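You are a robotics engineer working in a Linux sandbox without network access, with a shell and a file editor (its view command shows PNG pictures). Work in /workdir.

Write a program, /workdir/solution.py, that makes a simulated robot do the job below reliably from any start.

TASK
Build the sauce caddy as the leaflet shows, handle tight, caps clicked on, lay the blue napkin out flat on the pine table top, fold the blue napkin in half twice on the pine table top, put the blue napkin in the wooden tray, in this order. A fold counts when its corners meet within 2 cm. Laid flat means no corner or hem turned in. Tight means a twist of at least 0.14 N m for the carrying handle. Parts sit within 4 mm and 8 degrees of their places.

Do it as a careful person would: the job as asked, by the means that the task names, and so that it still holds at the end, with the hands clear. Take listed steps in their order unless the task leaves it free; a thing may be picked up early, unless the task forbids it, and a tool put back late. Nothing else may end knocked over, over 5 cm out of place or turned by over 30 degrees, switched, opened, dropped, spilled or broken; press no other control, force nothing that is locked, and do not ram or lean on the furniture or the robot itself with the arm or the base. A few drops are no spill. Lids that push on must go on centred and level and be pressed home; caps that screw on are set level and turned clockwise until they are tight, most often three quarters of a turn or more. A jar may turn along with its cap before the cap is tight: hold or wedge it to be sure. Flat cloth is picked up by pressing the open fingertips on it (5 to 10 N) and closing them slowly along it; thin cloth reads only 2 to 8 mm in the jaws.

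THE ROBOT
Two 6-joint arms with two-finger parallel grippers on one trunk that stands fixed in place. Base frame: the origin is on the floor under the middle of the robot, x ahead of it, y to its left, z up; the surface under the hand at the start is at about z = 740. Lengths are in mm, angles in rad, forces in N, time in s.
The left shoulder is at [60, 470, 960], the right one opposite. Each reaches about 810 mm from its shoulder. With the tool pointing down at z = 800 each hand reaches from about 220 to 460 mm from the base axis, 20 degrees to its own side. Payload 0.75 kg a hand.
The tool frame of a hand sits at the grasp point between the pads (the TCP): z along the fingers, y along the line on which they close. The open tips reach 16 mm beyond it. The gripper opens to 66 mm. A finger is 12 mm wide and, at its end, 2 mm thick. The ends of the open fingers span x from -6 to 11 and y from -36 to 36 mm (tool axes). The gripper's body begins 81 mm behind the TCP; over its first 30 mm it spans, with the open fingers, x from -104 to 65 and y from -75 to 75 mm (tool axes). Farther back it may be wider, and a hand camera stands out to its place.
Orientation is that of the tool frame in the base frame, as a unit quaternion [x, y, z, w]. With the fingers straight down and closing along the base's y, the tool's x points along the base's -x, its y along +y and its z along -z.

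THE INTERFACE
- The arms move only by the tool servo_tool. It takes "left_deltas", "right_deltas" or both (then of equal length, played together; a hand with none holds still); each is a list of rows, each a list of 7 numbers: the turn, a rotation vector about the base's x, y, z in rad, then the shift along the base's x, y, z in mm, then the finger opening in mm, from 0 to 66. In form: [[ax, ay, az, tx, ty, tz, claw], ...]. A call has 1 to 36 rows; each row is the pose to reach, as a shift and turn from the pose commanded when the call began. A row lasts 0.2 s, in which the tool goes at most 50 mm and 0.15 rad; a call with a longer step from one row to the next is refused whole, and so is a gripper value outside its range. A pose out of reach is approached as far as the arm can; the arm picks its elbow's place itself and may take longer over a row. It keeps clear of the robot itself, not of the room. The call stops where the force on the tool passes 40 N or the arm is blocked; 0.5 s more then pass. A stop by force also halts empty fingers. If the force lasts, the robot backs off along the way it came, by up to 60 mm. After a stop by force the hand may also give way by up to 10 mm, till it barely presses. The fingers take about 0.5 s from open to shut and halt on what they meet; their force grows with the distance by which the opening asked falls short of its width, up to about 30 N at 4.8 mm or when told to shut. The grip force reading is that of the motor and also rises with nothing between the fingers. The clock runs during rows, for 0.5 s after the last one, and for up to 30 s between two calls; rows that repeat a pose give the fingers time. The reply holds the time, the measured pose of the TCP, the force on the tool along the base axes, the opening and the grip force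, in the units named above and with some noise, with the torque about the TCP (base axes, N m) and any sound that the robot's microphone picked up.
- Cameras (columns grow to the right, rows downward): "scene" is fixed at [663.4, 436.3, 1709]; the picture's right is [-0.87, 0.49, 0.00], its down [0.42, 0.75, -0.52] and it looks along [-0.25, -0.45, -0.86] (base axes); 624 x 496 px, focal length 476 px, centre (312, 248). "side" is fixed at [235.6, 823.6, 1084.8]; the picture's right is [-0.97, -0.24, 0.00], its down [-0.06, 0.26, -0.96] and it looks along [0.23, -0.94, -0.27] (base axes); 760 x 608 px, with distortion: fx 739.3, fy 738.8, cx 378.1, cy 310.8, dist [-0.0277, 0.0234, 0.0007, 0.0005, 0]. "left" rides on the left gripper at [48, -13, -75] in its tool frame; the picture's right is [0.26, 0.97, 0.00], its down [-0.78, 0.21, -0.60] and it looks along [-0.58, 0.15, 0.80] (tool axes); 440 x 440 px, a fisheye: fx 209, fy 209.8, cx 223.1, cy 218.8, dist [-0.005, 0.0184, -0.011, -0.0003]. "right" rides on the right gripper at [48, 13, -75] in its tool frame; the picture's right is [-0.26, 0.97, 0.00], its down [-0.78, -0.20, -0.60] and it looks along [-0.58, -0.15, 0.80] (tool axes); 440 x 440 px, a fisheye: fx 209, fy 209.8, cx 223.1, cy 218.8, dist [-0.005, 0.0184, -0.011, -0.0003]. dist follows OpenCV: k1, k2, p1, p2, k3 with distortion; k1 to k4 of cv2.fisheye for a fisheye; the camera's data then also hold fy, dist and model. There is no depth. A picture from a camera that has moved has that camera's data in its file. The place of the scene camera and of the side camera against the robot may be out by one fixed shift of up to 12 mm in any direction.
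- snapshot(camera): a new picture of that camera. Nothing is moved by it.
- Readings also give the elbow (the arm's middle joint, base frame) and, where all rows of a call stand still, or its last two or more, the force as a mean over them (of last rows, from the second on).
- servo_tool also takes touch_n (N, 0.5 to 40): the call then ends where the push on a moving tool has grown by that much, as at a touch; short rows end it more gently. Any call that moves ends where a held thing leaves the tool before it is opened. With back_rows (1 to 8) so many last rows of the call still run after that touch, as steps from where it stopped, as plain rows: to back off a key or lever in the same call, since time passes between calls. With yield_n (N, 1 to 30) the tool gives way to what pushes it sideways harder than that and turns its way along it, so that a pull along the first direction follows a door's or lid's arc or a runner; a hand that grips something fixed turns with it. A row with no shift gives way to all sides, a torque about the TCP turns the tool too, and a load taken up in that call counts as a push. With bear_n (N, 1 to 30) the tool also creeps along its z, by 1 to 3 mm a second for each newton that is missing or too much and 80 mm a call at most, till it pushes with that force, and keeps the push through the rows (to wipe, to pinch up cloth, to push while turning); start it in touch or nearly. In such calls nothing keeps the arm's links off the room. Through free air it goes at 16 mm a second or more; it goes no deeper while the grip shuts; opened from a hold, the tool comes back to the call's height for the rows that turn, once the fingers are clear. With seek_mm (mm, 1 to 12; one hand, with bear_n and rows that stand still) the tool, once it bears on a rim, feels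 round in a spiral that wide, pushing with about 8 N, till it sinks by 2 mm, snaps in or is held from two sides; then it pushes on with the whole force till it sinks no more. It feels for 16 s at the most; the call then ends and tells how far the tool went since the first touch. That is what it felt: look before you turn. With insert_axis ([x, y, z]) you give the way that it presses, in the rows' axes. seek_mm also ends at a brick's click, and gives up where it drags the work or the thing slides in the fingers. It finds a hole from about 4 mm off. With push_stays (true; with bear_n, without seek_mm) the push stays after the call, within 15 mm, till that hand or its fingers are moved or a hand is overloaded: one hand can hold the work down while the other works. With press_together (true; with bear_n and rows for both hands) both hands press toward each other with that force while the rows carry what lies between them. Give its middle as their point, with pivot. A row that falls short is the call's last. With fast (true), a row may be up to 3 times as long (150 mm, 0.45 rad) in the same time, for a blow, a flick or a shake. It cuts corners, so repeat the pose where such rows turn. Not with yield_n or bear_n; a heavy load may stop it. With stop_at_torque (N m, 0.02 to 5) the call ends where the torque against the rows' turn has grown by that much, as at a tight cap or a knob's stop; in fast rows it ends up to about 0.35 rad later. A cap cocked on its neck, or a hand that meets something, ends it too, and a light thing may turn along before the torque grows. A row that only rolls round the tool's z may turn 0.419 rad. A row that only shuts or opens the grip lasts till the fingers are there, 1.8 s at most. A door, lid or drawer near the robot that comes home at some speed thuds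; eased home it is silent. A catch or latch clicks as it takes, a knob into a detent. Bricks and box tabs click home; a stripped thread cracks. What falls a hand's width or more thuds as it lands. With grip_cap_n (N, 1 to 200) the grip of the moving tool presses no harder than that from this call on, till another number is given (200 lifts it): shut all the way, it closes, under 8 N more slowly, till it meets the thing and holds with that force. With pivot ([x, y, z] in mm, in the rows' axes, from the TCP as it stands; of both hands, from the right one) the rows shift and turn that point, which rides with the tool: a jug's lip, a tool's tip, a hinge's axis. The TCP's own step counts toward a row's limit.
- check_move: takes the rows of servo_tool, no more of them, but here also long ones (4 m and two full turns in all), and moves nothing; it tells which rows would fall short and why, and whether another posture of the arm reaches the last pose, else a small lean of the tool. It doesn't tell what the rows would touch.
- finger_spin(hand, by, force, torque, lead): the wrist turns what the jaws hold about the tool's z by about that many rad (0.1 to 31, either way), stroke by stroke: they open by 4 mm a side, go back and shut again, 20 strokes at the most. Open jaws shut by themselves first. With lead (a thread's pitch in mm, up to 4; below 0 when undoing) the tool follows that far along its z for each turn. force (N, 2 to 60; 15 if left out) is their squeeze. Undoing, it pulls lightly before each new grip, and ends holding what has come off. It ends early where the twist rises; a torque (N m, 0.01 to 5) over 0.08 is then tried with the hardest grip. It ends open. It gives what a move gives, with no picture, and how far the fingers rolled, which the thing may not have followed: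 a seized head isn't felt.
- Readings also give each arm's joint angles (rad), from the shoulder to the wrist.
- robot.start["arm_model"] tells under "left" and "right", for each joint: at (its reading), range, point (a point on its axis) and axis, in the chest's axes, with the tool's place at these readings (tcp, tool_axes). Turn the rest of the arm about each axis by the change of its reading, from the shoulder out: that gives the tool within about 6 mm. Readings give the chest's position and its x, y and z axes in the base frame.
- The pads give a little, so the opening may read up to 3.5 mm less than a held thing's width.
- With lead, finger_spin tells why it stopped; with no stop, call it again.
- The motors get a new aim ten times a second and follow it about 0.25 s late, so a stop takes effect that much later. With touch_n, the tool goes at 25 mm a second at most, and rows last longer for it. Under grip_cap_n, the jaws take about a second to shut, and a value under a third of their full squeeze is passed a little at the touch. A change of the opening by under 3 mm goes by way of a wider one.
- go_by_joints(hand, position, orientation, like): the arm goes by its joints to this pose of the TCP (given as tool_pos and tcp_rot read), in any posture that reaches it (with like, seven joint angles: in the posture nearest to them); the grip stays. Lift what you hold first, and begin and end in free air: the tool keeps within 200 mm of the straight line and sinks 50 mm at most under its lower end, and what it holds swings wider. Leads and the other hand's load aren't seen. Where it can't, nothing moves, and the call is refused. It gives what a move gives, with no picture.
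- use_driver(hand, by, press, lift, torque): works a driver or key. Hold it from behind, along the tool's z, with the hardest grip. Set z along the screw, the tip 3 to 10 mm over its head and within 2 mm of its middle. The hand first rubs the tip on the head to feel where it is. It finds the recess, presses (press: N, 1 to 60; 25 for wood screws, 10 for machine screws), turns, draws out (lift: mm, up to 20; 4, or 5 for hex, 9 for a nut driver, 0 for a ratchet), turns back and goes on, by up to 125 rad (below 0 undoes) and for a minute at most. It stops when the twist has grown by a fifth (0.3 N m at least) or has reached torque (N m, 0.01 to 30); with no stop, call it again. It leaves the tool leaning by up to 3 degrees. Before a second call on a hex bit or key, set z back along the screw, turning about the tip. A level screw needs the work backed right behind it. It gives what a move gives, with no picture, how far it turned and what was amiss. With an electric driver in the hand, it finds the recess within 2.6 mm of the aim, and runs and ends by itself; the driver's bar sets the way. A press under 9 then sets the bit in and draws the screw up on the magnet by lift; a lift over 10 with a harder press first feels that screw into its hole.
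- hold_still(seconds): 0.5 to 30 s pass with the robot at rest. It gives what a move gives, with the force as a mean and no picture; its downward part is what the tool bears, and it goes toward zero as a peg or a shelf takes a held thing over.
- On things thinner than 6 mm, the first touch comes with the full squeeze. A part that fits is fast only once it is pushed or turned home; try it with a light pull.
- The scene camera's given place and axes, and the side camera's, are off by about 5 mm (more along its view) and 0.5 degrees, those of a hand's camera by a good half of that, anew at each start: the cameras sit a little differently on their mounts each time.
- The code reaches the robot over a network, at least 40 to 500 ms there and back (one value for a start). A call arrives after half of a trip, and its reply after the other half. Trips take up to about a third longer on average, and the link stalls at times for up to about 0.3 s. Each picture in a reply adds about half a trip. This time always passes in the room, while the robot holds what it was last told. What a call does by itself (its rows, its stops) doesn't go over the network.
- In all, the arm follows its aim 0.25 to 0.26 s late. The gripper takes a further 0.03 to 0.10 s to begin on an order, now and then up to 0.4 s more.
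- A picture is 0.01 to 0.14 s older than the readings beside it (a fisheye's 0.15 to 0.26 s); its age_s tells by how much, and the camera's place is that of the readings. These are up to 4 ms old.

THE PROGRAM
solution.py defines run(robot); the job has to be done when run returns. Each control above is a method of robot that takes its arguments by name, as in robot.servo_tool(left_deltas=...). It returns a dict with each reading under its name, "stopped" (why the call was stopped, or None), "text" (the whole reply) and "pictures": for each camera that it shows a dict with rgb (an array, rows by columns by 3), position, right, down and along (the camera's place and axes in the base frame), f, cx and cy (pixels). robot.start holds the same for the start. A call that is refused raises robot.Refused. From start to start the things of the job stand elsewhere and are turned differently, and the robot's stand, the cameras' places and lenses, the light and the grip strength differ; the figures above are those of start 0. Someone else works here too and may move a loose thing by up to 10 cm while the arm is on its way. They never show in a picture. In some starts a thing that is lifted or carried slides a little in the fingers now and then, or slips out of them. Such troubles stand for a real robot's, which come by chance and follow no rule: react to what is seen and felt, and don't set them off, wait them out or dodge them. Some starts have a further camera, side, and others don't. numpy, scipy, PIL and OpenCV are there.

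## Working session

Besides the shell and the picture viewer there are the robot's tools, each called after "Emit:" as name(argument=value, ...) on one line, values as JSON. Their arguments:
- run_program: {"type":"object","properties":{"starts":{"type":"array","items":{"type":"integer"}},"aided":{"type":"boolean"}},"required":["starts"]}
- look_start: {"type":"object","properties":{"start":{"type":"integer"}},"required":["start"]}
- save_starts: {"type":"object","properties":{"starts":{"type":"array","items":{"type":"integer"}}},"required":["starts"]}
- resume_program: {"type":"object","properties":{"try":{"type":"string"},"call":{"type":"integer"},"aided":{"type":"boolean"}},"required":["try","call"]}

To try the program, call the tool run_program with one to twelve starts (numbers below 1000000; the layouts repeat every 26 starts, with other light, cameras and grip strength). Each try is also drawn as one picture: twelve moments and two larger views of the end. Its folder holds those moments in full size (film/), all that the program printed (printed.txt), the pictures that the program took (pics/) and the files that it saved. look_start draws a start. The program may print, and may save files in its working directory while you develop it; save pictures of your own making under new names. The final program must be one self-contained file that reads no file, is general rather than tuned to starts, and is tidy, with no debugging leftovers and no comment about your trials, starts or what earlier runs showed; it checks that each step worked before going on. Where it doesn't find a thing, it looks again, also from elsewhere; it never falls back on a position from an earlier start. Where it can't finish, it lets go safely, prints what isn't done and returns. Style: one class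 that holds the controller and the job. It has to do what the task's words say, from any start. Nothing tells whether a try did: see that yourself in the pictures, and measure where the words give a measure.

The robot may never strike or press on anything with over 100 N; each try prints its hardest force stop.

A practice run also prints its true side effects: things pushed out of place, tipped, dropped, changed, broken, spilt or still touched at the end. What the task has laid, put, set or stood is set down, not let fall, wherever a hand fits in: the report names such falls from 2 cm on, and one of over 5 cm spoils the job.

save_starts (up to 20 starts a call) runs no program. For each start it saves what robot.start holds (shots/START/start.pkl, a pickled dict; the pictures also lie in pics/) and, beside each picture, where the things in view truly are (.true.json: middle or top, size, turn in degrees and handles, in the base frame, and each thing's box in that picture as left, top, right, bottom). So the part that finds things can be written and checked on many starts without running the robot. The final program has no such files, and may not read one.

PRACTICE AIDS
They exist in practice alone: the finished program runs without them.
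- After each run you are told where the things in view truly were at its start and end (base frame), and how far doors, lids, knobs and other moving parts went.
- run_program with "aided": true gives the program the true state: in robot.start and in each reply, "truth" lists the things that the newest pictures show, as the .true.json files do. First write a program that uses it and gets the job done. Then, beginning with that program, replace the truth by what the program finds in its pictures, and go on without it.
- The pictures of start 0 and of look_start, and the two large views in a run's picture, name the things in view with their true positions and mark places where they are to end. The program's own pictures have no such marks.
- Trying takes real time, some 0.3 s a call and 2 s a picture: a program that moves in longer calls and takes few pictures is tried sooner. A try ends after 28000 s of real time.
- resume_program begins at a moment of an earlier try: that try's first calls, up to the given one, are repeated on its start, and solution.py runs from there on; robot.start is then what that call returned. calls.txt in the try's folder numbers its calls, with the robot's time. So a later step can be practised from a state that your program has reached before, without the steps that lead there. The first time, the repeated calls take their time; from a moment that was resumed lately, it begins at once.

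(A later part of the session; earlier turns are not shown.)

```bash
cd /workdir; cat src/60_seeing.py src/70_planning.py
```

```text
    # ------------------------------------------------------------ seeing

    @staticmethod
    def camera_pose(picture):
        left, _, right = np.linalg.svd(np.transpose([picture[k] for k in ('right', 'down', 'along')]))
        return np.array(picture['position'], float), left @ right

    def look(self, name):
        """Takes a picture; the view's pose follows the calibration."""
        picture = self.call('snapshot', camera=name)['pictures'][name]
        camera, rgb = self.cameras[name], np.asarray(picture['rgb'])
        if camera.pine is None:
            camera.pine = pine_colour(rgb)
        view = Record(
            name=name, fisheye=picture.get('model') == 'fisheye',
            focal=np.array([picture['f'], picture.get('fy', picture['f'])]),
            centre=np.array([picture['cx'], picture['cy']]),
            dist=np.array(picture.get('dist', [0] * 5), float),
            smooth=cv2.GaussianBlur(rgb, (0, 0), .7), maps=colour_maps(rgb, camera.pine),
            free=np.full(rgb.shape[:2], 255, np.uint8))
        if name in HANDS:
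            joints = inverse(name, *compose(self.camera_pose(picture), invert(camera.mount)),
                             self.joints(name)[3])
            flex = unknown([.001] * 3 + [.3] * 3)
            view.unknowns = [camera.error, self.arms[name].error, flex]
            view.hand = Record(unknowns=view.unknowns[1:], gap=self.gap(name),
                               pose=lambda: displaced(self.tool(name, joints), flex.value))
            view.pose = lambda: displaced(compose(view.hand.pose(), camera.mount), camera.error.value)
        else:
            view.unknowns = [camera.error]
            view.pose = lambda: displaced(camera.mount, camera.error.value)
        self.refresh(view)
        return view

    def refresh(self, view):
        """Brings a view's pose up to date; masks the hand's own fingers and the leaflet's print."""
        view.pos, view.rot = view.pose()
        view.free[:] = 0 if view.name in HANDS else 255
        if view.name in HANDS:
            pos, rot = view.hand.pos, view.hand.rot = view.hand.pose()
            cv2.circle(view.free, view.centre.astype(int).tolist(), int(1.08 * view.focal[0]), 255, -1)
            view.free[int(view.centre[1] + .65 * view.focal[1]):] = 0
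            for piece in finger_pieces(view.hand.gap):
                blank_out(view.free, project(view, piece @ rot.T + pos), 2)
        view.open = np.minimum(view.free, 255 - view.maps['dark'])
        view.real = view.open.copy()
        leaflet = self.things['leaflet']
        if leaflet.pos is not None:
            slope = np.array([LEAFLET_LEAN, 0, LEAFLET_HEIGHT])
            face = np.array([[slope * t + (0, y * (LEAFLET_HALF + 5), 0) for y in np.linspace(-1, 1, 7)]
                             for t in np.linspace(0, 1, 5)]) @ leaflet.rot.T + leaflet.pos
            for i, k in product(range(4), range(6)):
                patch = face[i:i + 2, k:k + 2].reshape(4, 3)
                if ((patch - view.pos) @ view.rot[:, 2]).min() > 0:
                    blank_out(view.real, project(view, patch), 1)

    def add_thing(self, name, kind, colour, base=None, offset=()):
        self.things[name] = Record(name=name, kind=kind, colour=colour, pos=None, rot=np.eye(3),
                                   base=self.things.get(base), offset=np.array(offset, float),
                                   fitted=False, fall=0.)

    def scan(self, views, thing, near=None, radius=0.):
        """Searches for a standing thing, near a place or all over the table; gives score and pose."""
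        coarse = {'table': 30, 'leaflet': 16, 'tray': 12, 'caddy': 10}.get(thing.kind, 6)
        yaws = {'leaflet': np.arange(-.35, .36, .07), 'tray': np.arange(8) * np.pi / 16,
                'caddy': np.arange(8) * np.pi / 16}.get(thing.kind, [0.])
        if near is not None:
            places = grid(at_height(near, TABLE), radius, radius, coarse)
        elif thing.kind == 'table':
            places = grid((570, 0, TABLE), 150, 390, coarse)
        elif thing.kind == 'leaflet':
            places = grid(self.things['table'].pos + (80, 0, 0), 112, 496, coarse)
        else:
            places = grid(self.things['table'].pos, *BOX['table'][:2], coarse)
        if thing.kind not in ('table', 'leaflet') and self.things['leaflet'].pos is not None:
            local = (places - self.things['leaflet'].pos) @ self.things['leaflet'].rot
            places = places[(local[:, 0] < 0) | (abs(local[:, 1]) > LEAFLET_HALF)]
        _, pos, yaw = search(views, thing, places, yaws)
        score, pos, yaw = search(views, thing, grid(pos, coarse, coarse, coarse / 4),
                                 yaw + np.linspace(-.09, .09, 7) if len(yaws) > 1 else yaws)
        return score, (pos, rot_z(yaw))

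    def find_all(self, views):
        for thing in self.things.values():
            thing.score, pose = self.scan(views, thing)
            thing.pos, thing.rot = pose if thing.score > .25 or thing.kind == 'table' else (None, pose[1])
            if thing.kind == 'leaflet':
                for view in views:
                    self.refresh(view)

    def calibrate(self, views, sightings, noise):
        """Fits the arms, the cameras and the things' places to what has been seen."""
        blocks = {id(block): block for view in views for block in view.unknowns}
        places = [loosen(thing, on_table(thing))
                  for thing in self.things.values() if thing.pos is not None]
        adjust(sightings, [*blocks.values(), *places], noise)
        for view in views:
            self.refresh(view)

    def spot(self, views, radius):
        """Rough sightings of the things' middles, for as long as the cameras are far off."""
        sightings = []
        for view, thing in product(views, self.things.values()):
            if thing.pos is not None and thing.kind not in ('table', 'leaflet'):
                score, (pos, _) = self.scan([view], thing, thing.pos, radius)
                middle = UP * template(thing)[0][0, 2]
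                if score > .5:
                    sightings.append(Record(view=view, thing=thing, points=np.array([middle] * 2),
                                            pixels=project(view, pos + middle), across=np.eye(2)))
        return sightings

    @staticmethod
    def edges(view, thing, reach):
        eye = (view.pos - thing.pos) @ thing.rot
        return [trace(view, thing, edge, reach) for edge in outlines(thing, eye) if len(edge[0])]

    @staticmethod
    def finger_edges(view, reach):
        sightings = []
        for side, (outward, tip, root) in product((-1, 1), FINGER_EDGES):
            points = (np.linspace(tip, root, 24) + (0, view.hand.gap / 2, 0)) * (1, side, 1)
            tangents = np.tile(unit(points[1] - points[0]), (len(points), 1))
            normals = np.tile((0., side * outward, 0.), (len(points), 1))
            sightings.append(trace(view, view.hand, (points, tangents, normals, 'finger'), reach))
        return sightings

    def list_things(self):
        self.add_thing('table', 'table', 'pine')
        self.add_thing('leaflet', 'leaflet', 'white')
        self.add_thing('tray', 'tray', 'brown')
        self.add_thing('caddy', 'caddy', 'brown')
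        self.add_thing('handle', 'handle', 'brown', 'caddy', UP * BOX['caddy'][2])
        wells = {colour: (x * WELL_OFFSET, y * WELL_OFFSET, WELL_FLOOR) for colour, (x, y) in WELL_OF.items()}
        self.add_thing('salt', 'salt', 'white', 'caddy', wells['white'])
        for colour in SAUCES:
            self.add_thing(colour + ' bottle', 'bottle', colour, 'caddy', wells[colour])
            self.add_thing(colour + ' cap', 'cap', colour, colour + ' bottle', UP * CAP_SEAT)

    def survey(self):
        """Looks the table over, finds the things and calibrates both arms against them."""
        self.list_things()
        self.follow({hand: self.swing(hand, self.rest_pose(hand)) for hand in HANDS})
        fixed = self.overview()
        views = fixed + self.sweep()
        self.work_out(fixed, views)
        self.find_heap(views)
        self.find_plate(views)
        self.bench = self.choose_bench()

    def overview(self):
        """The fixed cameras' views, with the arms out of the way."""
        for hand in HANDS:
            self.park(hand)
        return [self.look(name) for name in self.cameras if name not in HANDS]

    def sweep(self):
        """Views from the empty hands, from all round the table."""
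        views = []
        for index in range(len(SURVEY)):
            tracks = {}
            for hand in self.empty_hands():
                mirror = np.array([1, SIDE[hand], 1, 1, SIDE[hand], SIDE[hand]])
                station = SURVEY[index if hand == 'left' else index - len(SURVEY) // 2]
                pos, spot, heading = np.split(mirror * station, [3, 5])
                tracks[hand] = self.swing(hand, (pos, aimed(at_height(spot, TABLE) - pos, heading[0])))
                self.arms[hand].gap = OPEN if index % 3 != 1 else 40.
            self.follow(tracks, rest=2)
            views += [self.look(hand) for hand in tracks]
        return views

    def locate(self, thing):
        """Searches the whole table for a thing that is not where it was."""
        views, rot = self.overview(), thing.rot if thing.kind in BOX else np.eye(3)
        for again in (True, False):
            thing.pos, thing.fall = None, 0.
            score, (thing.pos, turned) = self.scan([self.isolate(view, thing) for view in views], thing)
            thing.rot = least_turned(turned, rot)
            if score > .12:
                close = self.look_at(thing.pos, grid(thing.pos + UP * 290, 180, 180, 90))
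                if thing.kind in BOX:
                    if self.recheck(close or views, thing):
                        return
                elif self.examine(close or views, thing, 130) > .25:
                    middle = hull_points(thing).mean(0)
                    close += self.look_at(middle, middle + np.vstack([ring(120, 160, 12), ring(170, 230, 12)]))
                    if self.examine(close or views, thing, 60) > .35:
                        return
            if again:
                views = self.overview() + self.sweep()
        thing.pos = None
        raise RuntimeError(f'the {thing.name} is not to be found')

    def examine(self, views, thing, radius):
        """Finds out whether a part stands or has fallen over, and just where; gives how sure that is."""
        near, thing.pos = at_height(hull_points(thing).mean(0), TABLE), None
        masked, fits = [self.isolate(view, thing) for view in views], []
        for thing.fall, yaw in [(0., 0.), *product(FALLS[thing.kind], np.arange(20) * np.pi / 10)]:
            foot = near - rot_z(yaw)[:, 0] * np.sin(thing.fall) * PROFILE[thing.kind][-1][1] / 2
            score, place, _ = search(masked, thing, grid(foot, radius, radius, 5), [yaw])
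            thing.pos, thing.rot = resting(thing, place, yaw)
            share = self.measure(views, thing, on_table(thing), reaches=(12, 7, 4, 2)) if score > 0 else 0
            fits.append((.7 * share + .3 * score + .05 * (not thing.fall), thing.pos, thing.rot, thing.fall))
        sureness, thing.pos, thing.rot, thing.fall = max(fits, key=lambda fit: fit[0])
        return sureness

    def work_out(self, fixed, views):
        def fingers(reach):
            return [s for view in views[len(fixed):] for s in self.finger_edges(view, reach)]

        for reach in (22, 14, 8, 4):
            self.calibrate(views, fingers(reach), reach)
        for evidence, radius, noise in ((fixed, 96, 6.), (views, 36, 3.)):
            self.find_all(evidence)
            self.calibrate(views, self.spot(views, radius) + fingers(4), noise)
        for reaches in ((8, 6, 4), (5, 3, 2, 2)):
            self.find_all(views)
            marks = [thing for thing in self.things.values()
                     if thing.pos is not None and thing.kind not in ('leaflet', 'salt', 'handle')]
            for reach in reaches:
                found = [s for view, thing in product(views, marks) for s in self.edges(view, thing, reach)]
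                self.calibrate(views, found + fingers(reach), .4 * reach)
        self.find_all(views)
        for thing in self.things.values():
            if thing.pos is not None and thing.kind != 'leaflet':
                self.measure(views, thing, on_table(thing))

    def measure(self, views, thing, sigma, frame=None, reaches=(8, 5, 3, 2, 2)):
        """Fits a thing, with all that is fitted to it, to its edges; gives the share found in place."""
        change, parts = loosen(thing, sigma, frame), {thing.name: thing}
        for part in self.things.values():
            if part.fitted and part.base.name in parts:
                parts[part.name] = part
                part.unknowns = [change]
                part.pose = lambda part=part: compose(part.base.pose(), (part.offset, np.eye(3)))
                part.pos, part.rot = part.pose()
        sights = [(self.isolate(view, part), part) for view, part in product(views, parts.values())]
        for reach in reaches:
            sightings = [s for view, part in sights for s in self.edges(view, part, reach)]
            adjust(sightings, [change], .5 * reach)
        found = sum((abs(misfit(s)) < 1.2).sum() for s in sightings)
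        return found / (sum(s.expected for s in sightings) + 5)

    def isolate(self, view, thing):
        """A copy of the view in which things that hide this one, or look like it, are masked."""
        view = Record(**{**vars(view), 'free': view.free.copy()})
        for other in self.things.values():
            if other is thing or other.pos is None or other.kind in ('table', 'leaflet'):
                continue
            hull = hull_points(other)
            alike = other.colour == thing.colour and thing.kind != 'handle'
            hides = other.kind in PROFILE and (
                thing.pos is None or thing.kind not in PROFILE or other.pos[2] > thing.pos[2] + 60
                or (hull[:, 2].max() > thing.pos[2]
                    and norm((other.pos - view.pos)[:2]) < norm((thing.pos - view.pos)[:2])))
            if (alike or hides) and ((hull - view.pos) @ view.rot[:, 2]).min() > 0:
                blank_out(view.free, project(view, hull), 2)
        view.open, view.real = np.minimum(view.open, view.free), np.minimum(view.real, view.free)
        return view

    def recheck(self, views, thing):
        """Measures a thing on the table anew, even if it was moved; tells whether it is seen."""
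        pos, rot = thing.pos, thing.rot
        fits = [(.4, pos, rot), (self.measure(views, thing, on_table(thing)) + .1, thing.pos, thing.rot)]
        if fits[1][0] < .6 and not thing.fall:
            thing.pos = None
            score, (thing.pos, turned) = self.scan([self.isolate(view, thing) for view in views],
                                                   thing, pos, 130)
            thing.rot = least_turned(turned, rot)
            if score > .25:
                fits.append((self.measure(views, thing, on_table(thing)), thing.pos, thing.rot))
        share, thing.pos, thing.rot = max(fits, key=lambda fit: fit[0])
        self.follow_up()
        return share > .4

    def find_heap(self, views):
        """The space that the napkin fills, as points."""
        table = self.things['table']
        points = np.vstack([grid(table.pos + UP * z, *BOX['table'][:2], 10) for z in range(2, 70, 12)])
        blue, seen = np.zeros((2, len(points)))
        for view in views:
            pixels = project(view, points)
            visible = sample(view.real, pixels)
            blue += visible * sample(view.maps['blue'], pixels)
            seen += visible
        self.heap = points[blue > .8 * seen + .3]
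        self.napkin = self.heap.mean(0) if len(self.heap) else table.pos

    # ------------------------------------------------------------ planning

    def arm_spheres(self, hand, track, gap=None):
        """Spheres that cover the arm and its load, for each set of joint angles."""
        arm = self.arms[hand]
        body = hand_spheres(hand, self.gap(hand) if gap is None else gap)
        for thing in self.carried(hand) if gap is None else ():
            pos, rot = compose(invert(self.tool(hand)), (thing.pos, thing.rot))
            spheres = thing_spheres(thing)
            body = np.vstack([body, np.c_[spheres[:, :3] @ rot.T + pos, spheres[:, 3]]])
        centres = []
        for q in track:
            elbow, wrist, rot = arm_frames(hand, q + arm.error.value[:6])
            centres.append(np.vstack([(body[:, :3] + UP * HAND_LENGTH) @ rot.T + wrist,
                                      np.linspace(elbow, wrist, 6)]))
        return np.array(centres) + arm.error.value[6:], np.r_[body[:, 3], [48] * 6]

    def clearance(self, hand, track, gap=None, ignore=()):
        """How far the arm keeps from everything; given a gap, as if empty and the other parked."""
        centres, radii = self.arm_spheres(hand, track, gap)
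        room = centres[..., 2] - TABLE + np.where(radii < 8, 30, 0)
        room = np.minimum(room, norm((centres - SHOULDER[hand])[..., :2]) - 90
                          + 3 * np.maximum(centres[..., 2] - SHOULDER[hand][2], 0))
        room = np.minimum(room, block_distance(centres[..., ::2] - STAND))
        skipped = [thing.name for thing in (*ignore, *self.carried(hand))]
        for thing in self.things.values():
            if thing.pos is not None and thing.name not in skipped:
                room = np.minimum(room, distance_to(thing, centres))
        if len(self.heap):
            room = np.minimum(room, KDTree(self.heap).query(centres, distance_upper_bound=120)[0] - 4)
        if gap is None:
            others, sizes = self.arm_spheres(OTHER[hand], [self.joints(OTHER[hand])])
            for centre, size in zip(others[0][sizes > 10], sizes[sizes > 10]):
                room = np.minimum(room, norm(centres - centre) - size - 10)
        return (room - radii).min(1)

    def apart(self, tracks):
        """How far the arms keep from each other on tracks that they follow together."""
        if len(tracks) < 2:
            return np.inf
        (a, size_a), (b, size_b) = [self.arm_spheres(hand, track[::-2], OPEN) for hand, track in tracks.items()]
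        return (norm(a[:, :, None] - b[:, None]) - size_a[:, None] - size_b).min()

    def swing_to(self, poses, **options):
        """Swings one arm or both to their poses, on a way as wide as keeps them apart."""
        direct = {hand: self.swing(hand, pose) for hand, pose in poses.items()}
        bow = np.outer(np.sin(np.linspace(0, np.pi, 25)).clip(0) ** .7, np.eye(6)[0])
        choices = [{hand: list(track - width * bow) for hand, track in direct.items()} for width in (0, .1, .2, .3)]
        self.follow(max(choices, key=lambda tracks: min(round(self.apart(tracks), 0), 40)), **options)

    def awkwardness(self, hand, poses, gap, headroom=0., ignore=()):
        """A cost for each pose, which is come at from above; infinite where it can't be taken."""
        joints = np.array([[self.joints_for(hand, raised(pose, height))
                            for height in np.linspace(0, headroom, 3 if headroom else 1)]
                           for pose in poses])
        cost = np.full(len(poses), np.inf)
        fine = within_limits(joints).all(1)
        if fine.any():
            q = joints[fine]
            room = self.clearance(hand, q.reshape(-1, 6), gap, ignore).reshape(len(q), -1).min(1)
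            cost[fine] = (np.where(room > 1, 4 * np.exp(-room.clip(0) / 8), np.inf)
                          + 1.5 * ramp(q[:, :, 2].min(1), 1.1, .5) ** 2 + 1.5 * ramp(abs(q[:, 0, 4]), .6, 0) ** 2
                          + ramp(q[:, 0, 1], 1.1, 1.2) + .3 * q[:, 0, 3] ** 2 + .04 * q[:, 0, 5] ** 2)
        return cost

    def overhead(self, hand, pose, z):
        """The pose raised to a height, and drawn in as far as the arm's reach demands."""
        pos = at_height(pose[0], max(z, pose[0][2]))
        least_bend = JOINT_LOW[2] - .05 + .4 * ramp(pos[2] - pose[0][2], 60, 120)
        for _ in range(20):
            if self.joints_for(hand, (pos, pose[1]))[2] > least_bend:
                break
            pos = pos + 12 * unit((SHOULDER[hand] - pos) * (1, 1, 0))
        return pos, pose[1]

    def travel(self, hand, pose, speed=1.):
        for _ in range(4):
            self.follow({hand: self.way_to(hand, pose)}, speed, rest=2)
            if norm(self.tool(hand)[0] - pose[0]) < 30:
                return
        raise RuntimeError(f'the {hand} arm does not get to where it is sent')

    def way_to(self, hand, pose):
        """A track to a pose in free air that keeps clear of everything."""
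        ways = []
        for z in (0, 880, 920, 960, 1000, 1050, 1100, 1160):
            track = self.line(hand, [self.overhead(hand, self.tool(hand), z)])
            top = self.joints_for(hand, self.overhead(hand, pose, z))
            track += list(np.linspace(track[-1], top, 30)) + self.line(hand, [pose], top)
            room = self.clearance(hand, track)
            ways.append((min(room[12:44].min(), 30), -z, track))
            if ways[-1][0] == 30:
                break
        return max(ways)[2]

    def park(self, hand):
        if norm(self.tool(hand)[0] - self.rest_pose(hand)[0]) > 40:
            self.travel(hand, self.rest_pose(hand))

    def best_grasp(self, hand, thing, pose, tilt, gap, ignore=()):
        """The cost and heading of the best grasp at this tilt, were the thing at this pose."""
        headings = bearing((pose[0] - SHOULDER[hand]) @ pose[1]) * (pose[1][2, 2] > .9) + np.arange(24) * np.pi / 12
        cost = self.awkwardness(hand, [grasp_on(thing, pose, heading, tilt) for heading in headings],
                                gap, HOVER, [thing, *ignore])
        return cost.min(), headings[cost.argmin()]

    def grasp_costs(self, hand, thing, pose, play, tilts=TILTS):
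        gap = min(OPEN, grasp_of(thing)[2] + play)
        return np.array([self.best_grasp(hand, thing, pose, tilt, gap, self.mates(thing, pose))[0]
                         + (.5 if tilt >= 0 else 1.5) * abs(tilt) for tilt in tilts])

    def mates(self, thing, pose):
        """The part that the thing is joined to, if the pose is its seat."""
        return [thing.base] if norm(pose[0] - self.seat(thing)[0]) < 1 else []

    def viewpoint(self, target, places):
        """The hand and pose, with the camera at one of the places, from which to see a point best."""
        options = []
        for hand in self.empty_hands():
            poses, penalties = [], []
            for place, heading, tilt in product(places, np.arange(12) * np.pi / 6, (0, .35, .7)):
                rot = pointing(heading, tilt)
                off_axis = np.arccos(unit(target - place) @ rot[:, 2])
                if off_axis < .3 or (off_axis < .75 and -.3 < unit(target - place) @ rot[:, 0] < .05):
                    poses.append((place - rot @ self.cameras[hand].mount[0], rot))
                    penalties.append(off_axis + norm(target - place) / 300
                                     + norm(place - self.tool(hand)[0]) / 1500)
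            if poses:
                cost = self.awkwardness(hand, [raised(pose, -20) for pose in poses], OPEN, 20) + penalties
                options.append((cost.min(), hand, poses[cost.argmin()]))
        cost, hand, pose = min(options, default=(np.inf, None, None))
        return (hand, pose) if np.isfinite(cost) else None

    def look_at(self, target, places):
        """The views of a point from the best of the places: one, or none if no hand gets there."""
        found = self.viewpoint(target, places)
        if not found:
            return []
        hand, pose = found
        self.park(OTHER[hand])
        self.arms[hand].gap = OPEN
        self.travel(hand, pose)
        return [self.look(hand)]
```

```bash
cd /workdir/dev; cat x2.py body; cat build.py; cat hooks.py; cat ed.py; cat fs.py f2.py
```

```text
rng=np.random.default_rng(int(abs(job.reading['left_tool_pos'][0]*10+job.reading['right_tool_pos'][1]*1000)))
key=KEYS.get(int(round(job.reading['left_tool_pos'][0]*10)),'A')
def clear(job,t,to):
    for _ in range(3):
        c=job.grasp_costs('right',t,(t.pos,t.rot),22)
        if job.pick('right',t,TILTS[c.argmin()]):
            s=job.free_spots(t);job.set_down('right',s[norm(s-to).argmin()]);break
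        if t.pos is None:job.locate(t)
def prep(job):
    job.survey();job.say('VAR',key)
    c=job.things['caddy'];d=rot_z(.245)@LEFT;R=pointing(.245-np.pi/2);p=at_height(c.pos-d*92,TABLE+36)
    job.park('right');job.arms['left'].gap=OPEN;job.travel('left',(p+UP*70,R));job.move('left',(p,R),speed=.4,rest=1);job.move('left',(p+d*105,R),speed=.3,rest=1)
    job.move('left',(p+d*90,R),(p+d*90+UP*120,R));c.pos=np.array([366.,273,TABLE]);job.park('left')
    job.attempt(clear,job,job.things['handle'],(430,-620,TABLE))
    job.attempt(clear,job,min((t for t in job.things.values() if t.kind=='cap'),key=lambda t:abs(t.pos[1])),(560,-620,TABLE))
    job.heap=np.zeros((0,3));job.free_hands();job.say('BUILT')
    job.choose_bench=lambda:np.array([420.,-20,TABLE]);job.bench=job.choose_bench()
def cycle(job,tray):
    c=job.lay_flat()
    for step in (job.fold_across,job.fold_along):
        for _ in range(3):
            job.say('STEP',step.__name__);r=step(c);job.give_up_hold();c=quadrangle(job.view_napkin())
            if r:break
    if tray:
        job.say('STEP tray');job.draw_into_tray(c);job.give_up_hold();job.view_in_tray()
def limit(T):
    view=job.view_napkin
    def v():
        o=view()
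        if job.reading['t']>T:raise KeyError('time')
        return o
    job.view_napkin=v
P.update(dict(A=dict(dip=.02,roll=.001,iron=1,beyond=12),B=dict())[key])
prep(job);limit(560)
c=job.lay_flat();del job.view_napkin
def do(step,c):
    job.say('STEP',step.__name__,key);r=step(c);job.give_up_hold();o=job.view_napkin();c=quadrangle(o)
    job.say('FLAW',flaw(o,146,290 if step==job.fold_across else 146),sides_of(c).round());return r,c
r,c=do(job.fold_across,c)
if not r:r,c=do(job.fold_across,c)
job.attempt(job.view_corners,{h:corner_of(c,-FAR,LEFT*SIDE[h]) for h in HANDS})
r,c=do(job.fold_along,c)
if not r:r,c=do(job.fold_along,c)
job.attempt(job.view_corners,{'left':corner_of(c,-FAR,LEFT)})
job.say('STEP tray');r=job.draw_into_tray(c);job.give_up_hold();o=job.view_in_tray()
"""build.py final | build.py dev 'python statements using job'"""
import sys,glob
src=''.join(open(f).read() for f in sorted(glob.glob('/workdir/src/*.py')))
open('/workdir/dev/sol.py','w').write(src)
if len(sys.argv)>1:
    if sys.argv[1]=='dev':
        body=sys.argv[2] if len(sys.argv)>2 else 'job.run()'
        if body.endswith('.py'): body=open(body).read()
        src+='\n\nBODY='+repr(body)+'\n'+open('/workdir/dev/wrap.py').read()
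    open('/workdir/solution.py','w').write(src)
compile(src,'x','exec')
np.set_printoptions(precision=2,suppress=True,linewidth=200)
TNAME={'caddy':'sauce caddy','salt':'salt shaker','handle':'carrying handle','tray':'wooden tray','table':'pine table top','leaflet':'leaflet',**{f'{c} bottle':f'{c} squeeze bottle' for c in SAUCES},**{f'{c} cap':f'{c} nozzle cap' for c in SAUCES}}
class DevJob(Job):
    logfile='log.txt'
    def __init__(s,robot):
        s.T={t['name']:t for t in robot.start.get('truth',[])};s.views=[]
        super().__init__(robot)
    def say(s,*a):
        with open(s.logfile,'a') as f: print('%d t%.0f'%(s.robot.n,s.reading['t']),*a,file=f)
    def dump(s):
        return {k:v for k,v in vars(s).items() if k not in('robot','reading','views','things','arms','logfile') and not callable(v)}|dict(
          things={n:{k:(v.name if k=='base' and v else v) for k,v in vars(t).items() if k not in('pose','unknowns')} for n,t in s.things.items()},
          arms={h:{k:(v.name if k=='load' and v else v) for k,v in vars(a).items()} for h,a in s.arms.items()})
    @classmethod
    def restore(c,robot,run,n):
        f=open(f'/workdir/runs/{run}/states.pkl','rb')
        while True:
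            m,d=pickle.load(f)
            if m==n:break
        s=c.__new__(c);s.robot=robot;robot.n=n;s.reading=dict(robot.start);vars(s).update(d)
        s.things={k:Record(**{'fall':0.,**t}) for k,t in d['things'].items()};s.arms={h:Record(**a) for h,a in d['arms'].items()}
        for t in s.things.values():t.base=s.things.get(t.base)
        for a in s.arms.values():a.load=s.things.get(a.load)
        return s
    def keep(s):
        if s.logfile=='log.txt':
            with open('states.pkl','ab') as f:pickle.dump((s.robot.n,s.dump()),f)
    def call(s,control,**k):
        s.keep()
        r=super().call(control,**k)
        s.T.update({t['name']:t for t in r.get('truth',[])})
        x=[l.replace('; the commanded pose is now the measured one','')[:150] for l in r['text'].split('\n') if l and not l.startswith(('left_','right_','chest','t:','stops so far','left joints','right joints'))]
        if control!='snapshot' and (x or r['stopped']): s.say('  <',control,{a:b for a,b in k.items() if 'deltas' not in a and a!='insert_axis'},'STOP' if r['stopped'] else '',x)
        return r
    def truth(s,name): return s.T.get(TNAME.get(name,name))
    def tr(s,name):
        t=s.truth(name)
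        return t and '[T %s z%s tilt %s yaw %s]'%(t['centre'][:2],t['foot_top_z'],t.get('tilt'),t['yaw'])
    def measure(s,views,thing,*a,**k):
        p=thing.pos;r=super().measure(views,thing,*a,**k)
        if len(views)<6 and k.get('reaches')!=(12,7,4,2) and not(len(a)>2 and a[2][0]==5):s.say('  measure',thing.name,thing.pos.round(1),'d',(thing.pos-p).round(1),'axis',np.degrees(thing.rot[:2,2]).round(1),'share %.2f'%r,s.tr(thing.name) or '')
        return r
    def settle(s,hand,pose,*a,**k):
        n=s.robot.n;r=super().settle(hand,pose,*a,**k);p,R=s.tool(hand)
        s.say('  settle',s.robot.n-n,(p-pose[0]).round(1),np.degrees(turn_vector(R@pose[1].T)).round(1));return r
    def press(s,hand,*a,**k):
        p=s.tool(hand)[0];r=super().press(hand,*a,**k);L=s.arms[hand].load
        s.say('  press',a,k,'moved',(s.tool(hand)[0]-p).round(1),'F',s.reading[hand+'_ft_force'],'gap',s.gap(hand),'load-seat',(L.pos-s.seat(L)[0]).round(1) if L is not None and L.base is not None else '');return r
def _short(x):
    if isinstance(x,Record):return getattr(x,'name','rec')
    if isinstance(x,np.ndarray):return str(x.round(1).tolist()) if x.size<13 and x.shape!=(3,3) else 'arr'
    if isinstance(x,(list,tuple)):return '('+','.join(map(_short,x[:6]))+')'
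    if isinstance(x,dict):return '{'+','.join(f'{k}:{_short(v)}' for k,v in x.items())+'}'
    if isinstance(x,float):return '%.2f'%x
    return getattr(x,'__name__',str(x))
def _trace(name):
    import functools
    def f(s,*a,**k):
        s.say('>',name,_short(a));r=getattr(Job,name)(s,*a,**k)
        if r is not None:s.say('=',name,_short(r),'gaps',s.gap('left'),s.gap('right'))
        return r
    if hasattr(Job,name):setattr(DevJob,name,functools.wraps(getattr(Job,name))(f))
for _n in open('/workdir/dev/traced.txt').read().split():_trace(_n)
def pairs(t):
    C=np.array(t['own_corners']);return [(f'{a}{b}',int(round(norm(C[a]-C[b])))) for a in range(4) for b in range(a) if norm(C[a]-C[b])<70]
def _draw(s,tag,vs,o,marks=()):
    t=s.truth('blue napkin');c=np.array([420.,0,TABLE+2]) if o is None else (o.min(0)+o.max(0))/2
    s.say('NAP',tag,*([np.array(t['own_corners']).astype(int).tolist(),'open',round(100*t.get('lies_open',0)),t.get('top_z'),pairs(t)] if t else []))
    P=grid(c,220,220,1).reshape(441,441,3).transpose(1,0,2)[::-1,::-1]
    acc=0;W=0
    for v in vs:
        px=project(v,P);w=(sample(v.free,px)*(sample(np.maximum(v.maps['cloth'],v.maps['bare']),px)+.01)*v.focal[0]/norm(P-v.pos)*abs(unit(P-v.pos)[...,2]))**8+1e-25
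        acc=acc+w[...,None]*sample(v.smooth,px)/s.cameras[v.name].pine*(200,160,105);W=W+w[...,None]
    im=np.ascontiguousarray((255*np.clip(acc/W,0,1)**.8).astype(np.uint8)[...,::-1])
    uv=lambda p:(220-(np.asarray(p,float)-c)[...,1::-1])
    if o is not None:
        dots(im,uv(o[::4]),1,(0,255,255),4)
        K=corners_of(o);s.say('   area %.0f'%area(o)**.5,[(*k.pos[:2].astype(int).tolist(),int(np.degrees(k.angle)),int(k.blunt)) for k in K])
        for k in K:dots(im,uv(k.pos),1,(0,160,0),20)
    if t:
        for i,p in enumerate(t['own_corners']):dots(im,uv(p),1,(0,0,255),14);cv2.putText(im,str(i),tuple((uv(p)+4).astype(int).tolist()),0,.45,(0,0,255))
    for m in marks:dots(im,uv(m),1,(255,255,255),24)
    cv2.putText(im,f'{s.robot.n} {tag} {c[:2].astype(int)}',(3,14),0,.5,(0,0,0))
    if s.logfile=='log.txt':cv2.imwrite('top_%04d.png'%s.robot.n,im)
    return im
DevJob.draw=_draw
def dots(im,uv,sc,col,r=7):
    for u in np.reshape(uv,(-1,2)):
        if np.abs(u).max()<2000:cv2.circle(im,tuple((((u+.5)*sc-.5)*8).astype(int).tolist()),r,col,-1,cv2.LINE_AA,3)
def _hang(s,tag):
    s.look('side' if 'side' in s.cameras else 'scene');t=s.truth('blue napkin')
    s.say('HANG',tag,*([np.array(t['own_corners']).astype(int).tolist(),pairs(t)] if t else []),'tips',s.fingertips('left').round(),s.fingertips('right').round(),'span %.1f'%norm(s.fingertips('left')-s.fingertips('right')),'Fy',s.reading['left_ft_force'][1],s.reading['right_ft_force'][1],'g',s.gap('left'),s.gap('right'))
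DevJob.hang=_hang
import glob
def rep(a,b,n=1):
    fs=[f for f in glob.glob('/workdir/src/*.py') if a in open(f).read()]
    assert len(fs)==1,(fs,a[:80]);s=open(fs[0]).read();assert n==0 or s.count(a)==n,(s.count(a),a[:80])
    open(fs[0],'w').write(s.replace(a,b))
def span(a,z,b):
    """replace from the start of a up to (not including) z"""
    fs=[f for f in glob.glob('/workdir/src/*.py') if a in open(f).read()]
    assert len(fs)==1,(fs,a[:80]);s=open(fs[0]).read();assert s.count(a)==1,a
    i=s.index(a);k=len(s) if z is None else s.index(z,i+len(a))
    open(fs[0],'w').write(s[:i]+b+s[k:])
def fn(b):
    """replace the function or method of the same name"""
    import re
    m=re.search(r'^( *)def (\w+)\(',b,re.M);ind,name=m.groups();a=f'\n{ind}def {name}('
    fs=[f for f in glob.glob('/workdir/src/*.py') if a in open(f).read()];assert len(fs)==1,(fs,name)
    s=open(fs[0]).read();i=s.index(a)+1
    e=re.search(r'\n\n+(?= {0,%d}\S)|\n*\Z'%len(ind),s[i:])
    open(fs[0],'w').write(s[:i]+b.strip('\n')+s[i+e.start():])
"""fold stats"""
import sys,glob,re,numpy as np
n=lambda v:np.linalg.norm(v,axis=-1)
f=lambda a:str(np.round(a).astype(int).tolist()).replace(', ',',')
for d in sorted(glob.glob(f'/workdir/runs/{int(sys.argv[1]):03d}_start*'),key=lambda d:int(d.split('start')[1])):
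    ev=[]
    for l in open(d+'/log.txt'):
        if m:=re.search(r'^(\d+) .*(?:HANG|NAP) (\w+) (\[\[.*?\]\])',l):
            t=re.search(r'tips \[(.*?)\] \[(.*?)\]',l);ev.append((m[2],np.array(eval(m[3]),float),t and np.array([t[1].split(),t[2].split()],float),l))
        elif m:=re.search(r'STEP (.*)',l):ev.append(('STEP',m[1],None,l))
        elif m:=re.search(r'FLAW (\S+)',l):ev.append(('FLAW',round(float(m[1])),None,l))
    if not any(e[0]=='STEP' for e in ev):continue
    print('==',d.split('start')[1]);o='';step=''
    for i,(k,C,T,l) in enumerate(ev):
        if k=='FLAW':
            if step:o+=f' fl{C}'
            continue
        if k=='STEP':
            if not step:o=f'  flat z{f(V[:,2]-741)} s{f(n(V-np.roll(V,1,0)))}'
            print(o);o='  '+C+' @'+l.split()[0];step=C
            if step.startswith('fold_across'):
                ix=np.argsort(V[:,0]);near=sorted(ix[:2],key=lambda i:-V[i,1]);far=sorted(ix[2:],key=lambda i:-V[i,1])
            continue
        if step.startswith('fold_across'):
            if k in('down','open','wiped','off'):o+=f' {k} '+f(C[far]-C[near])
        elif step:
            o+=f' {k} {f(n(C[near]-C[far]))}'
            if k in('off','laid','down','held'):o+=f'/{n(C[:,None]-C).max():.0f}'
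        V=C
    print(o)
"""fold 2 details: corners as [still low, still top, moved (was top), moved (was low)]"""
import sys,glob,re,numpy as np
f=lambda a:' '.join('(%s)'%','.join('%d'%x for x in p) for p in np.round(np.atleast_2d(a)))
for r in sys.argv[1:]:
 for d in sorted(glob.glob(f'/workdir/runs/{int(r):03d}_start*'),key=lambda d:int(d.split('start')[1])):
    step='';order=None
    for l in open(d+'/log.txt'):
        if m:=re.search(r'STEP (\w+)',l):
            step=m[1]
            if step=='fold_across':low=set(np.argsort(C[:,0])[:2])
            if step=='fold_along':print('==',d[14:],l.split()[-1])
        elif m:=re.search(r'^(\d+) .*(?:HANG|NAP) (\w+) (\[\[.*?\]\])',l):
            C=np.array(eval(m[3]),float);t=re.search(r'tips \[(.*?)\] \[(.*?)\].* g (.*)',l)
            if step=='fold_along' and m[2]!='swivelled':
                if order is None:
                    ix=np.argsort(C[:,0]);order=sorted(ix[:2],key=lambda i:i not in low)+sorted(ix[2:],key=lambda i:i in low);O=C[order[0]]*(1,1,0)+(0,0,740)
                if m[2] in('view','held','up','down','open','off') and (m[2]!='view' or norm>100):print('  ',m[2].ljust(5),f(C[order]-O),t and '| '+f(np.array([t[1].split(),t[2].split()],float)-O)+' g'+t[3] or '')
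            norm=np.ptp(C[:,0])
        elif step=='fold_along' and (m:=re.search(r"(LANDED|SHUT) {'left': (\[.*?\])|(AIM left.*?)dip",l)):print('      ',m[3] or m[1]+m[2],end='\n' if m[1]=='SHUT' else '')
```

```bash
cd /workdir/dev; python3 f2.py 89; python3 fs.py 89 | cut -c1-260
```

```text
== 089_start8 A
   view  (0,0,2) (8,1,5) (287,-8,5) (281,2,11) 
       AIM left [-1.1 -1.6  0. ] 1.9        LANDED[3.2, -2.2, 2.6, 0.012]       SHUT[-5.0, -13.5, 2.7, 0.054]
   held  (9,1,2) (17,2,5) (261,-27,30) (259,-22,22) | (263,-27,5) (269,-114,5) g2.0 2.1
   up    (9,2,2) (17,3,5) (138,-20,134) (140,-19,125) | (140,-27,109) (144,-115,104) g2.0 2.3
   down  (9,3,1) (16,4,5) (29,-19,41) (31,-20,32) | (31,-24,15) (28,-111,13) g2.0 2.0
   open  (9,3,3) (16,3,5) (-11,-22,28) (17,-3,26) | (30,-22,13) (29,-110,12) g40.4 39.4
   off   (-5,-16,3) (1,-16,5) (-33,-25,3) (-4,-18,7) | (-4,15,90) (-7,-145,91) g40.3 39.4
== 089_start34 B
   view  (0,0,7) (3,13,5) (285,15,5) (289,17,1) 
       AIM left [-0.5 -3.7  0. ] 3.0        LANDED[5.5, -2.6, 2.1, 0.02]       SHUT[-0.8, -14.2, 2.4, 0.062]
   held  (9,2,7) (14,14,5) (264,-5,8) (268,-11,6) | (268,-9,5) (273,-96,9) g1.8 2.2
   up    (2,1,7) (6,14,5) (139,-2,106) (138,-10,105) | (138,-7,104) (148,-95,107) g2.0 2.1
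   down  (1,3,5) (3,15,5) (23,0,16) (18,-6,14) | (21,-2,13) (16,-92,14) g2.1 2.1
   open  (0,1,7) (2,16,5) (13,2,20) (13,4,23) | (22,-2,12) (15,-93,11) g39.9 40.4
   off   (-15,-15,5) (-15,-1,2) (-9,-9,17) (-18,-17,21) | (-19,40,111) (-26,-132,111) g39.9 40.4
== 089_start86 B
   view  (0,0,1) (-3,-12,1) (283,-3,2) (289,0,1) 
       AIM left [1.4 4.9 0. ] -4.6        LANDED[3.9, -3.1, 2.1, 0.017]       SHUT[-2.3, -12.7, 2.4, 0.046]
   held  (9,-5,1) (7,-17,1) (265,-24,2) (285,-1,12) | (269,-24,5) (275,-116,7) g1.8 2.0
   up    (4,-6,1) (-3,-19,1) (139,-29,107) (237,-90,22) | (142,-28,109) (150,-119,110) g1.8 1.9
   down  (1,-6,1) (-10,-21,1) (17,-34,11) (138,-88,34) | (21,-32,12) (27,-124,14) g1.8 1.9
   open  (1,-6,1) (-9,-20,1) (11,-24,18) (142,-91,25) | (21,-32,12) (28,-124,14) g40.1 39.7
   off   (-10,-18,1) (-20,-31,1) (-1,-35,17) (32,-14,6) | (-25,6,110) (-13,-165,110) g40.1 39.7
== 089_start112 A
   view  (0,0,5) (10,-9,9) (284,-2,8) (287,-1,1) 
       AIM left [-1.  -0.1  0. ] 0.8        LANDED[2.5, -1.3, 2.3, 0.024]       SHUT[-4.3, -11.6, 2.8, 0.055]
   held  (9,-6,5) (19,-16,9) (256,-14,30) (266,-27,4) | (266,-25,8) (279,-114,6) g2.2 2.0
   up    (4,-6,5) (15,-16,9) (143,-11,127) (141,-33,106) | (142,-29,109) (147,-116,106) g2.2 1.9
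   down  (-5,-11,5) (6,-20,10) (34,-17,35) (23,-32,10) | (27,-28,13) (29,-123,14) g2.2 1.9
   open  (-6,-12,1) (0,-20,2) (12,-26,35) (29,-38,13) | (28,-26,10) (30,-124,12) g40.4 40.3
   off   (-6,-12,2) (-2,-16,2) (-11,-12,13) (17,-31,14) | (-4,7,93) (-2,-158,93) g40.2 40.3
== 089_start138 B
   view  (0,0,1) (7,-7,15) (278,3,12) (285,12,1) 
       AIM left [-5.7 -2.6  0. ] 5.7        LANDED[0.9, -3.4, 1.7, 0.022]       SHUT[-6.1, -16.6, 2.4, 0.062]
   held  (15,-9,1) (22,-17,15) (262,-17,21) (261,-17,2) | (259,-14,5) (276,-102,6) g2.1 2.2
   up    (7,-11,1) (15,-20,14) (144,-16,125) (143,-20,106) | (143,-14,109) (150,-105,106) g1.9 2.2
   down  (-1,-15,1) (3,-9,14) (30,-19,30) (30,-19,10) | (32,-13,13) (41,-106,14) g1.9 2.2
   open  (0,-16,1) (3,-11,14) (12,-19,32) (47,-15,28) | (33,-14,12) (43,-106,11) g39.7 40.6
   off   (-2,-20,1) (1,-13,13) (-2,-12,19) (23,-12,20) | (-9,27,109) (6,-152,111) g39.7 40.6
== 089_start190 B
   view  (0,0,10) (19,24,13) (269,8,3) (289,14,1) 
       AIM left [-9.2 -8.1  0. ] 12.1        LANDED[7.4, -6.1, 1.9, 0.026]       SHUT[2.1, -18.8, 2.7, 0.052]
   held  (8,-1,10) (27,27,13) (258,-3,4) (268,5,1) | (263,-7,4) (273,-94,10) g2.1 1.9
   up    (6,-1,10) (24,27,13) (133,5,85) (207,-36,26) | (133,-1,85) (147,-91,110) g2.1 1.9
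   down  (-6,-5,7) (1,30,11) (28,9,14) (61,21,10) | (25,5,13) (28,-88,12) g2.1 1.8
   open  (-6,-5,5) (0,30,10) (22,13,9) (55,22,11) | (26,4,12) (29,-88,11) g39.4 40.1
   off   (-7,-5,4) (-2,30,9) (15,22,7) (40,24,4) | (-20,43,110) (-12,-127,111) g39.4 40.1
== 089_start216 A
   view  (0,0,1) (12,-2,15) (274,-5,12) (286,0,1) 
       AIM left [-0.1 -3.3  0. ] 2.5        LANDED[6.3, -4.6, 2.3, 0.019]       SHUT[1.0, -15.5, 3.0, 0.047]
   held  (11,0,1) (24,1,15) (265,-26,14) (280,-20,1) | (263,-22,5) (267,-107,5) g1.7 2.3
   up    (11,0,1) (23,0,15) (138,-27,114) (227,-99,10) | (139,-23,104) (141,-111,105) g1.7 2.1
   down  (9,2,1) (21,0,17) (29,-22,24) (129,-32,15) | (33,-16,14) (26,-103,14) g1.7 2.1
   open  (8,1,1) (13,2,15) (11,-13,22) (131,-30,14) | (34,-16,13) (25,-103,12) g40.1 39.8
   off   (-14,-21,1) (-9,-18,14) (-14,-28,13) (90,-43,22) | (3,21,90) (-11,-136,92) g39.9 39.8
   view  (-14,-21,1) (-9,-18,14) (-14,-28,13) (90,-43,22) 
== 8
  flat z[0,3,2,11] s[288,281,285,282]
  fold_across A @174 down [[40,-21,-2],[17,13,16]] open [[23,-7,18],[-2,7,2]] wiped [[11,4,-6],[-2,7,2]] off [[10,6,-4],[-2,7,2]] fl10
  fold_along A @229 swivelled [13,9] view [13,9] held [10,9]/255 up [9,9] down [9,8]/50 open [34,7] wiped [30,6] pressed [30,7] off [30,6]/35 view [30,6] fl28
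  tray @280 held [32,8]/36 rim [33,8] mid [32,8] down [32,8]/32 laid [32,8]/32 tray [32,8]
== 34
  flat z[0,7,-1,2] s[283,282,289,285]
  fold_across B @163 down [[21,-5,20],[23,21,-4]] open [[4,-5,4],[21,5,22]] wiped [[2,-5,4],[-13,3,-2]] off [[2,-5,4],[-13,4,-1]] fl11
  fold_along B @199 swivelled [8,14] view [6,13] held [7,13]/259 up [8,14] down [8,12]/27 open [4,15] wiped [12,13] off [13,14]/25 view [13,14] fl21
  tray @247 held [10,13]/22 rim [8,14] mid [5,2] down [4,2]/20 laid [4,2]/20 tray [4,2]
== 86
  flat z[0,0,0,10] s[280,288,289,291]
  fold_across B @158 down [[24,-22,25],[27,16,21]] open [[9,-9,17],[31,16,25]] wiped [[4,-6,4],[12,-4,0]] off [[4,-6,4],[12,-4,0]] fl7
  fold_along B @197 swivelled [7,12] view [7,12] held [32,12]/279 up [143,15] down [134,19]/166 open [147,17] wiped [41,16] off [41,16]/55 view [41,16] fl12
  tray @245 held [38,16]/51 rim [37,16] mid [32,20] down [34,21]/48 laid [34,21]/47 tray [34,21]
== 112
  flat z[5,11,5,0] s[290,284,276,285]
  fold_across A @196 down [[12,-23,17],[26,23,16]] open [[0,-6,10],[11,10,6]] wiped [[0,-5,10],[7,9,3]] off [[0,-4,7],[10,8,5]] fl8
  fold_along A @233 swivelled [8,13] view [8,14] held [31,15]/258 up [30,15] down [31,15]/50 open [30,10] wiped [34,8] pressed [33,4] off [34,6]/34 view [34,6] fl11
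  tray @282 held [34,5]/34 rim [34,5] mid [27,7] down [28,7]/34 laid [28,7]/34 tray [28,7]
== 138
  flat z[0,0,0,0] s[289,286,289,289]
  fold_across B @166 down [[23,-12,7],[14,21,6]] open [[10,-8,11],[32,20,1]] wiped [[10,-8,11],[11,7,13]] off [[10,-8,11],[11,7,13]] fl11
  fold_along B @201 swivelled [18,17] view [16,17] held [19,18]/248 up [19,18] down [20,15]/43 open [35,14] wiped [25,14] off [25,14]/32 view [25,14] fl12
  tray @249 held [25,14]/32 rim [26,14] mid [28,10] down [34,12]/40 laid [32,12]/39 tray [32,12]
== 190
  flat z[0,10,1,0] s[277,287,289,277]
  fold_across B @215 down [[28,-13,9],[21,18,3]] open [[18,-21,4],[-1,18,20]] wiped [[7,-22,2],[-16,18,3]] off [[7,-22,2],[-16,18,3]] fl20
  fold_along B @258 swivelled [22,30] view [21,31] held [13,34]/260 up [103,33] down [35,36]/72 open [34,36] wiped [25,36] off [25,36]/55 view [25,36] fl12
  tray @309 held [23,36]/54 rim [24,36] mid [21,34] down [18,34]/51 laid [21,35]/50 tray [21,35]
== 216
  flat z[0,1,0,0] s[289,294,290,288]
  fold_across A @168 down [[20,-16,9],[28,15,4]] open [[9,-14,12],[13,25,11]] wiped [[3,-11,12],[3,5,14]] off [[6,-13,11],[4,10,15]] fl11
  fold_along A @208 swivelled [18,18] view [17,19] held [21,19]/270 up [155,18] down [101,20]/126 open [121,15] wiped [98,15] pressed [103,14] off [105,14]/108 view [105,14] fl11
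  tray @258 held [106,14]/109 rim [95,15] mid [93,11] down [103,14]/109 laid [104,14]/110 tray [104,14]
```

```bash
cd /workdir/dev; cat cl2.py; cat tv.py; python3 cl2.py 89
```

```text
"""cl2.py run [starts]: close-ups"""
from replay import *
import re
ims=[]
for d in sorted(glob.glob(f'/workdir/runs/{int(sys.argv[1]):03d}_start*'),key=lambda d:int(d.split('start')[1])):
    if sys.argv[2:] and d.split('start')[1] not in sys.argv[2:]:continue
    ns=[(int(l.split()[0]),eval(l.split('CLOSE')[1])) for l in open(d+'/log.txt') if 'CLOSE' in l]
    if not ns:continue
    L=records(d);first=pickle.load(open(d+'/states.pkl','rb'))[0]
    for n1,hs in ns:
      for i,h in enumerate(hs):
        n=n1-len(hs)+1+i
        j=at(d.split('/')[-1],n-1);j.logfile='/dev/null';v=j.look(h);C=np.array(j.truth('blue napkin')['own_corners'],float)
        p=list(dec(L[n-first][2])['pictures'].values())[0];near=np.linalg.norm(C-j.fingertips(h),axis=1);C=C[near<near.min()+70];uv=project(v,C);c=np.mean(uv,0);k=4.
        M=np.array([[k,0,225-k*c[0]],[0,k,150-k*c[1]]])
        im=cv2.warpAffine(p['rgb'][...,::-1],M,(450,300),flags=cv2.INTER_CUBIC)
        m=np.median(im[100:150,200:250].reshape(-1,3),0)
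        im=np.clip((im.astype(float)/m-.45)*280,0,255).astype(np.uint8)
        for u in uv:cv2.circle(im,(M@[*u,1]).astype(int).tolist(),3,(0,0,255),-1)
        cv2.putText(im,d.split('start')[1]+':'+str(n)+h+str((v.pos-C.mean(0)).round()),(5,20),0,.5,(0,0,255));ims.append(im)
ims+=[0*ims[0]]*(-len(ims)%3)
cv2.imwrite('/workdir/v/a.png',np.vstack([np.hstack(ims[i:i+3]) for i in range(0,len(ims),3)]))
"""tv.py run size n [starts]: last n top views per start"""
import sys,glob,cv2,numpy as np
sz=int(sys.argv[2]);n=int(sys.argv[3]);rows=[]
for d in sorted(glob.glob(f'/workdir/runs/{int(sys.argv[1]):03d}_start*'),key=lambda d:int(d.split('start')[1])):
    s=d.split('start')[1]
    if sys.argv[4:] and s not in sys.argv[4:]:continue
    T=[cv2.resize(cv2.imread(f)[30:-30,30:-30],(sz,sz),interpolation=cv2.INTER_AREA) for f in sorted(glob.glob(d+'/top_*.png'))][-n:]
    T+=[0*T[0]]*(n-len(T));r=np.hstack(T);cv2.putText(r,s,(2,12),0,.45,(0,0,200));rows.append(r)
cv2.imwrite('/workdir/v/a.png',np.vstack(rows))
```

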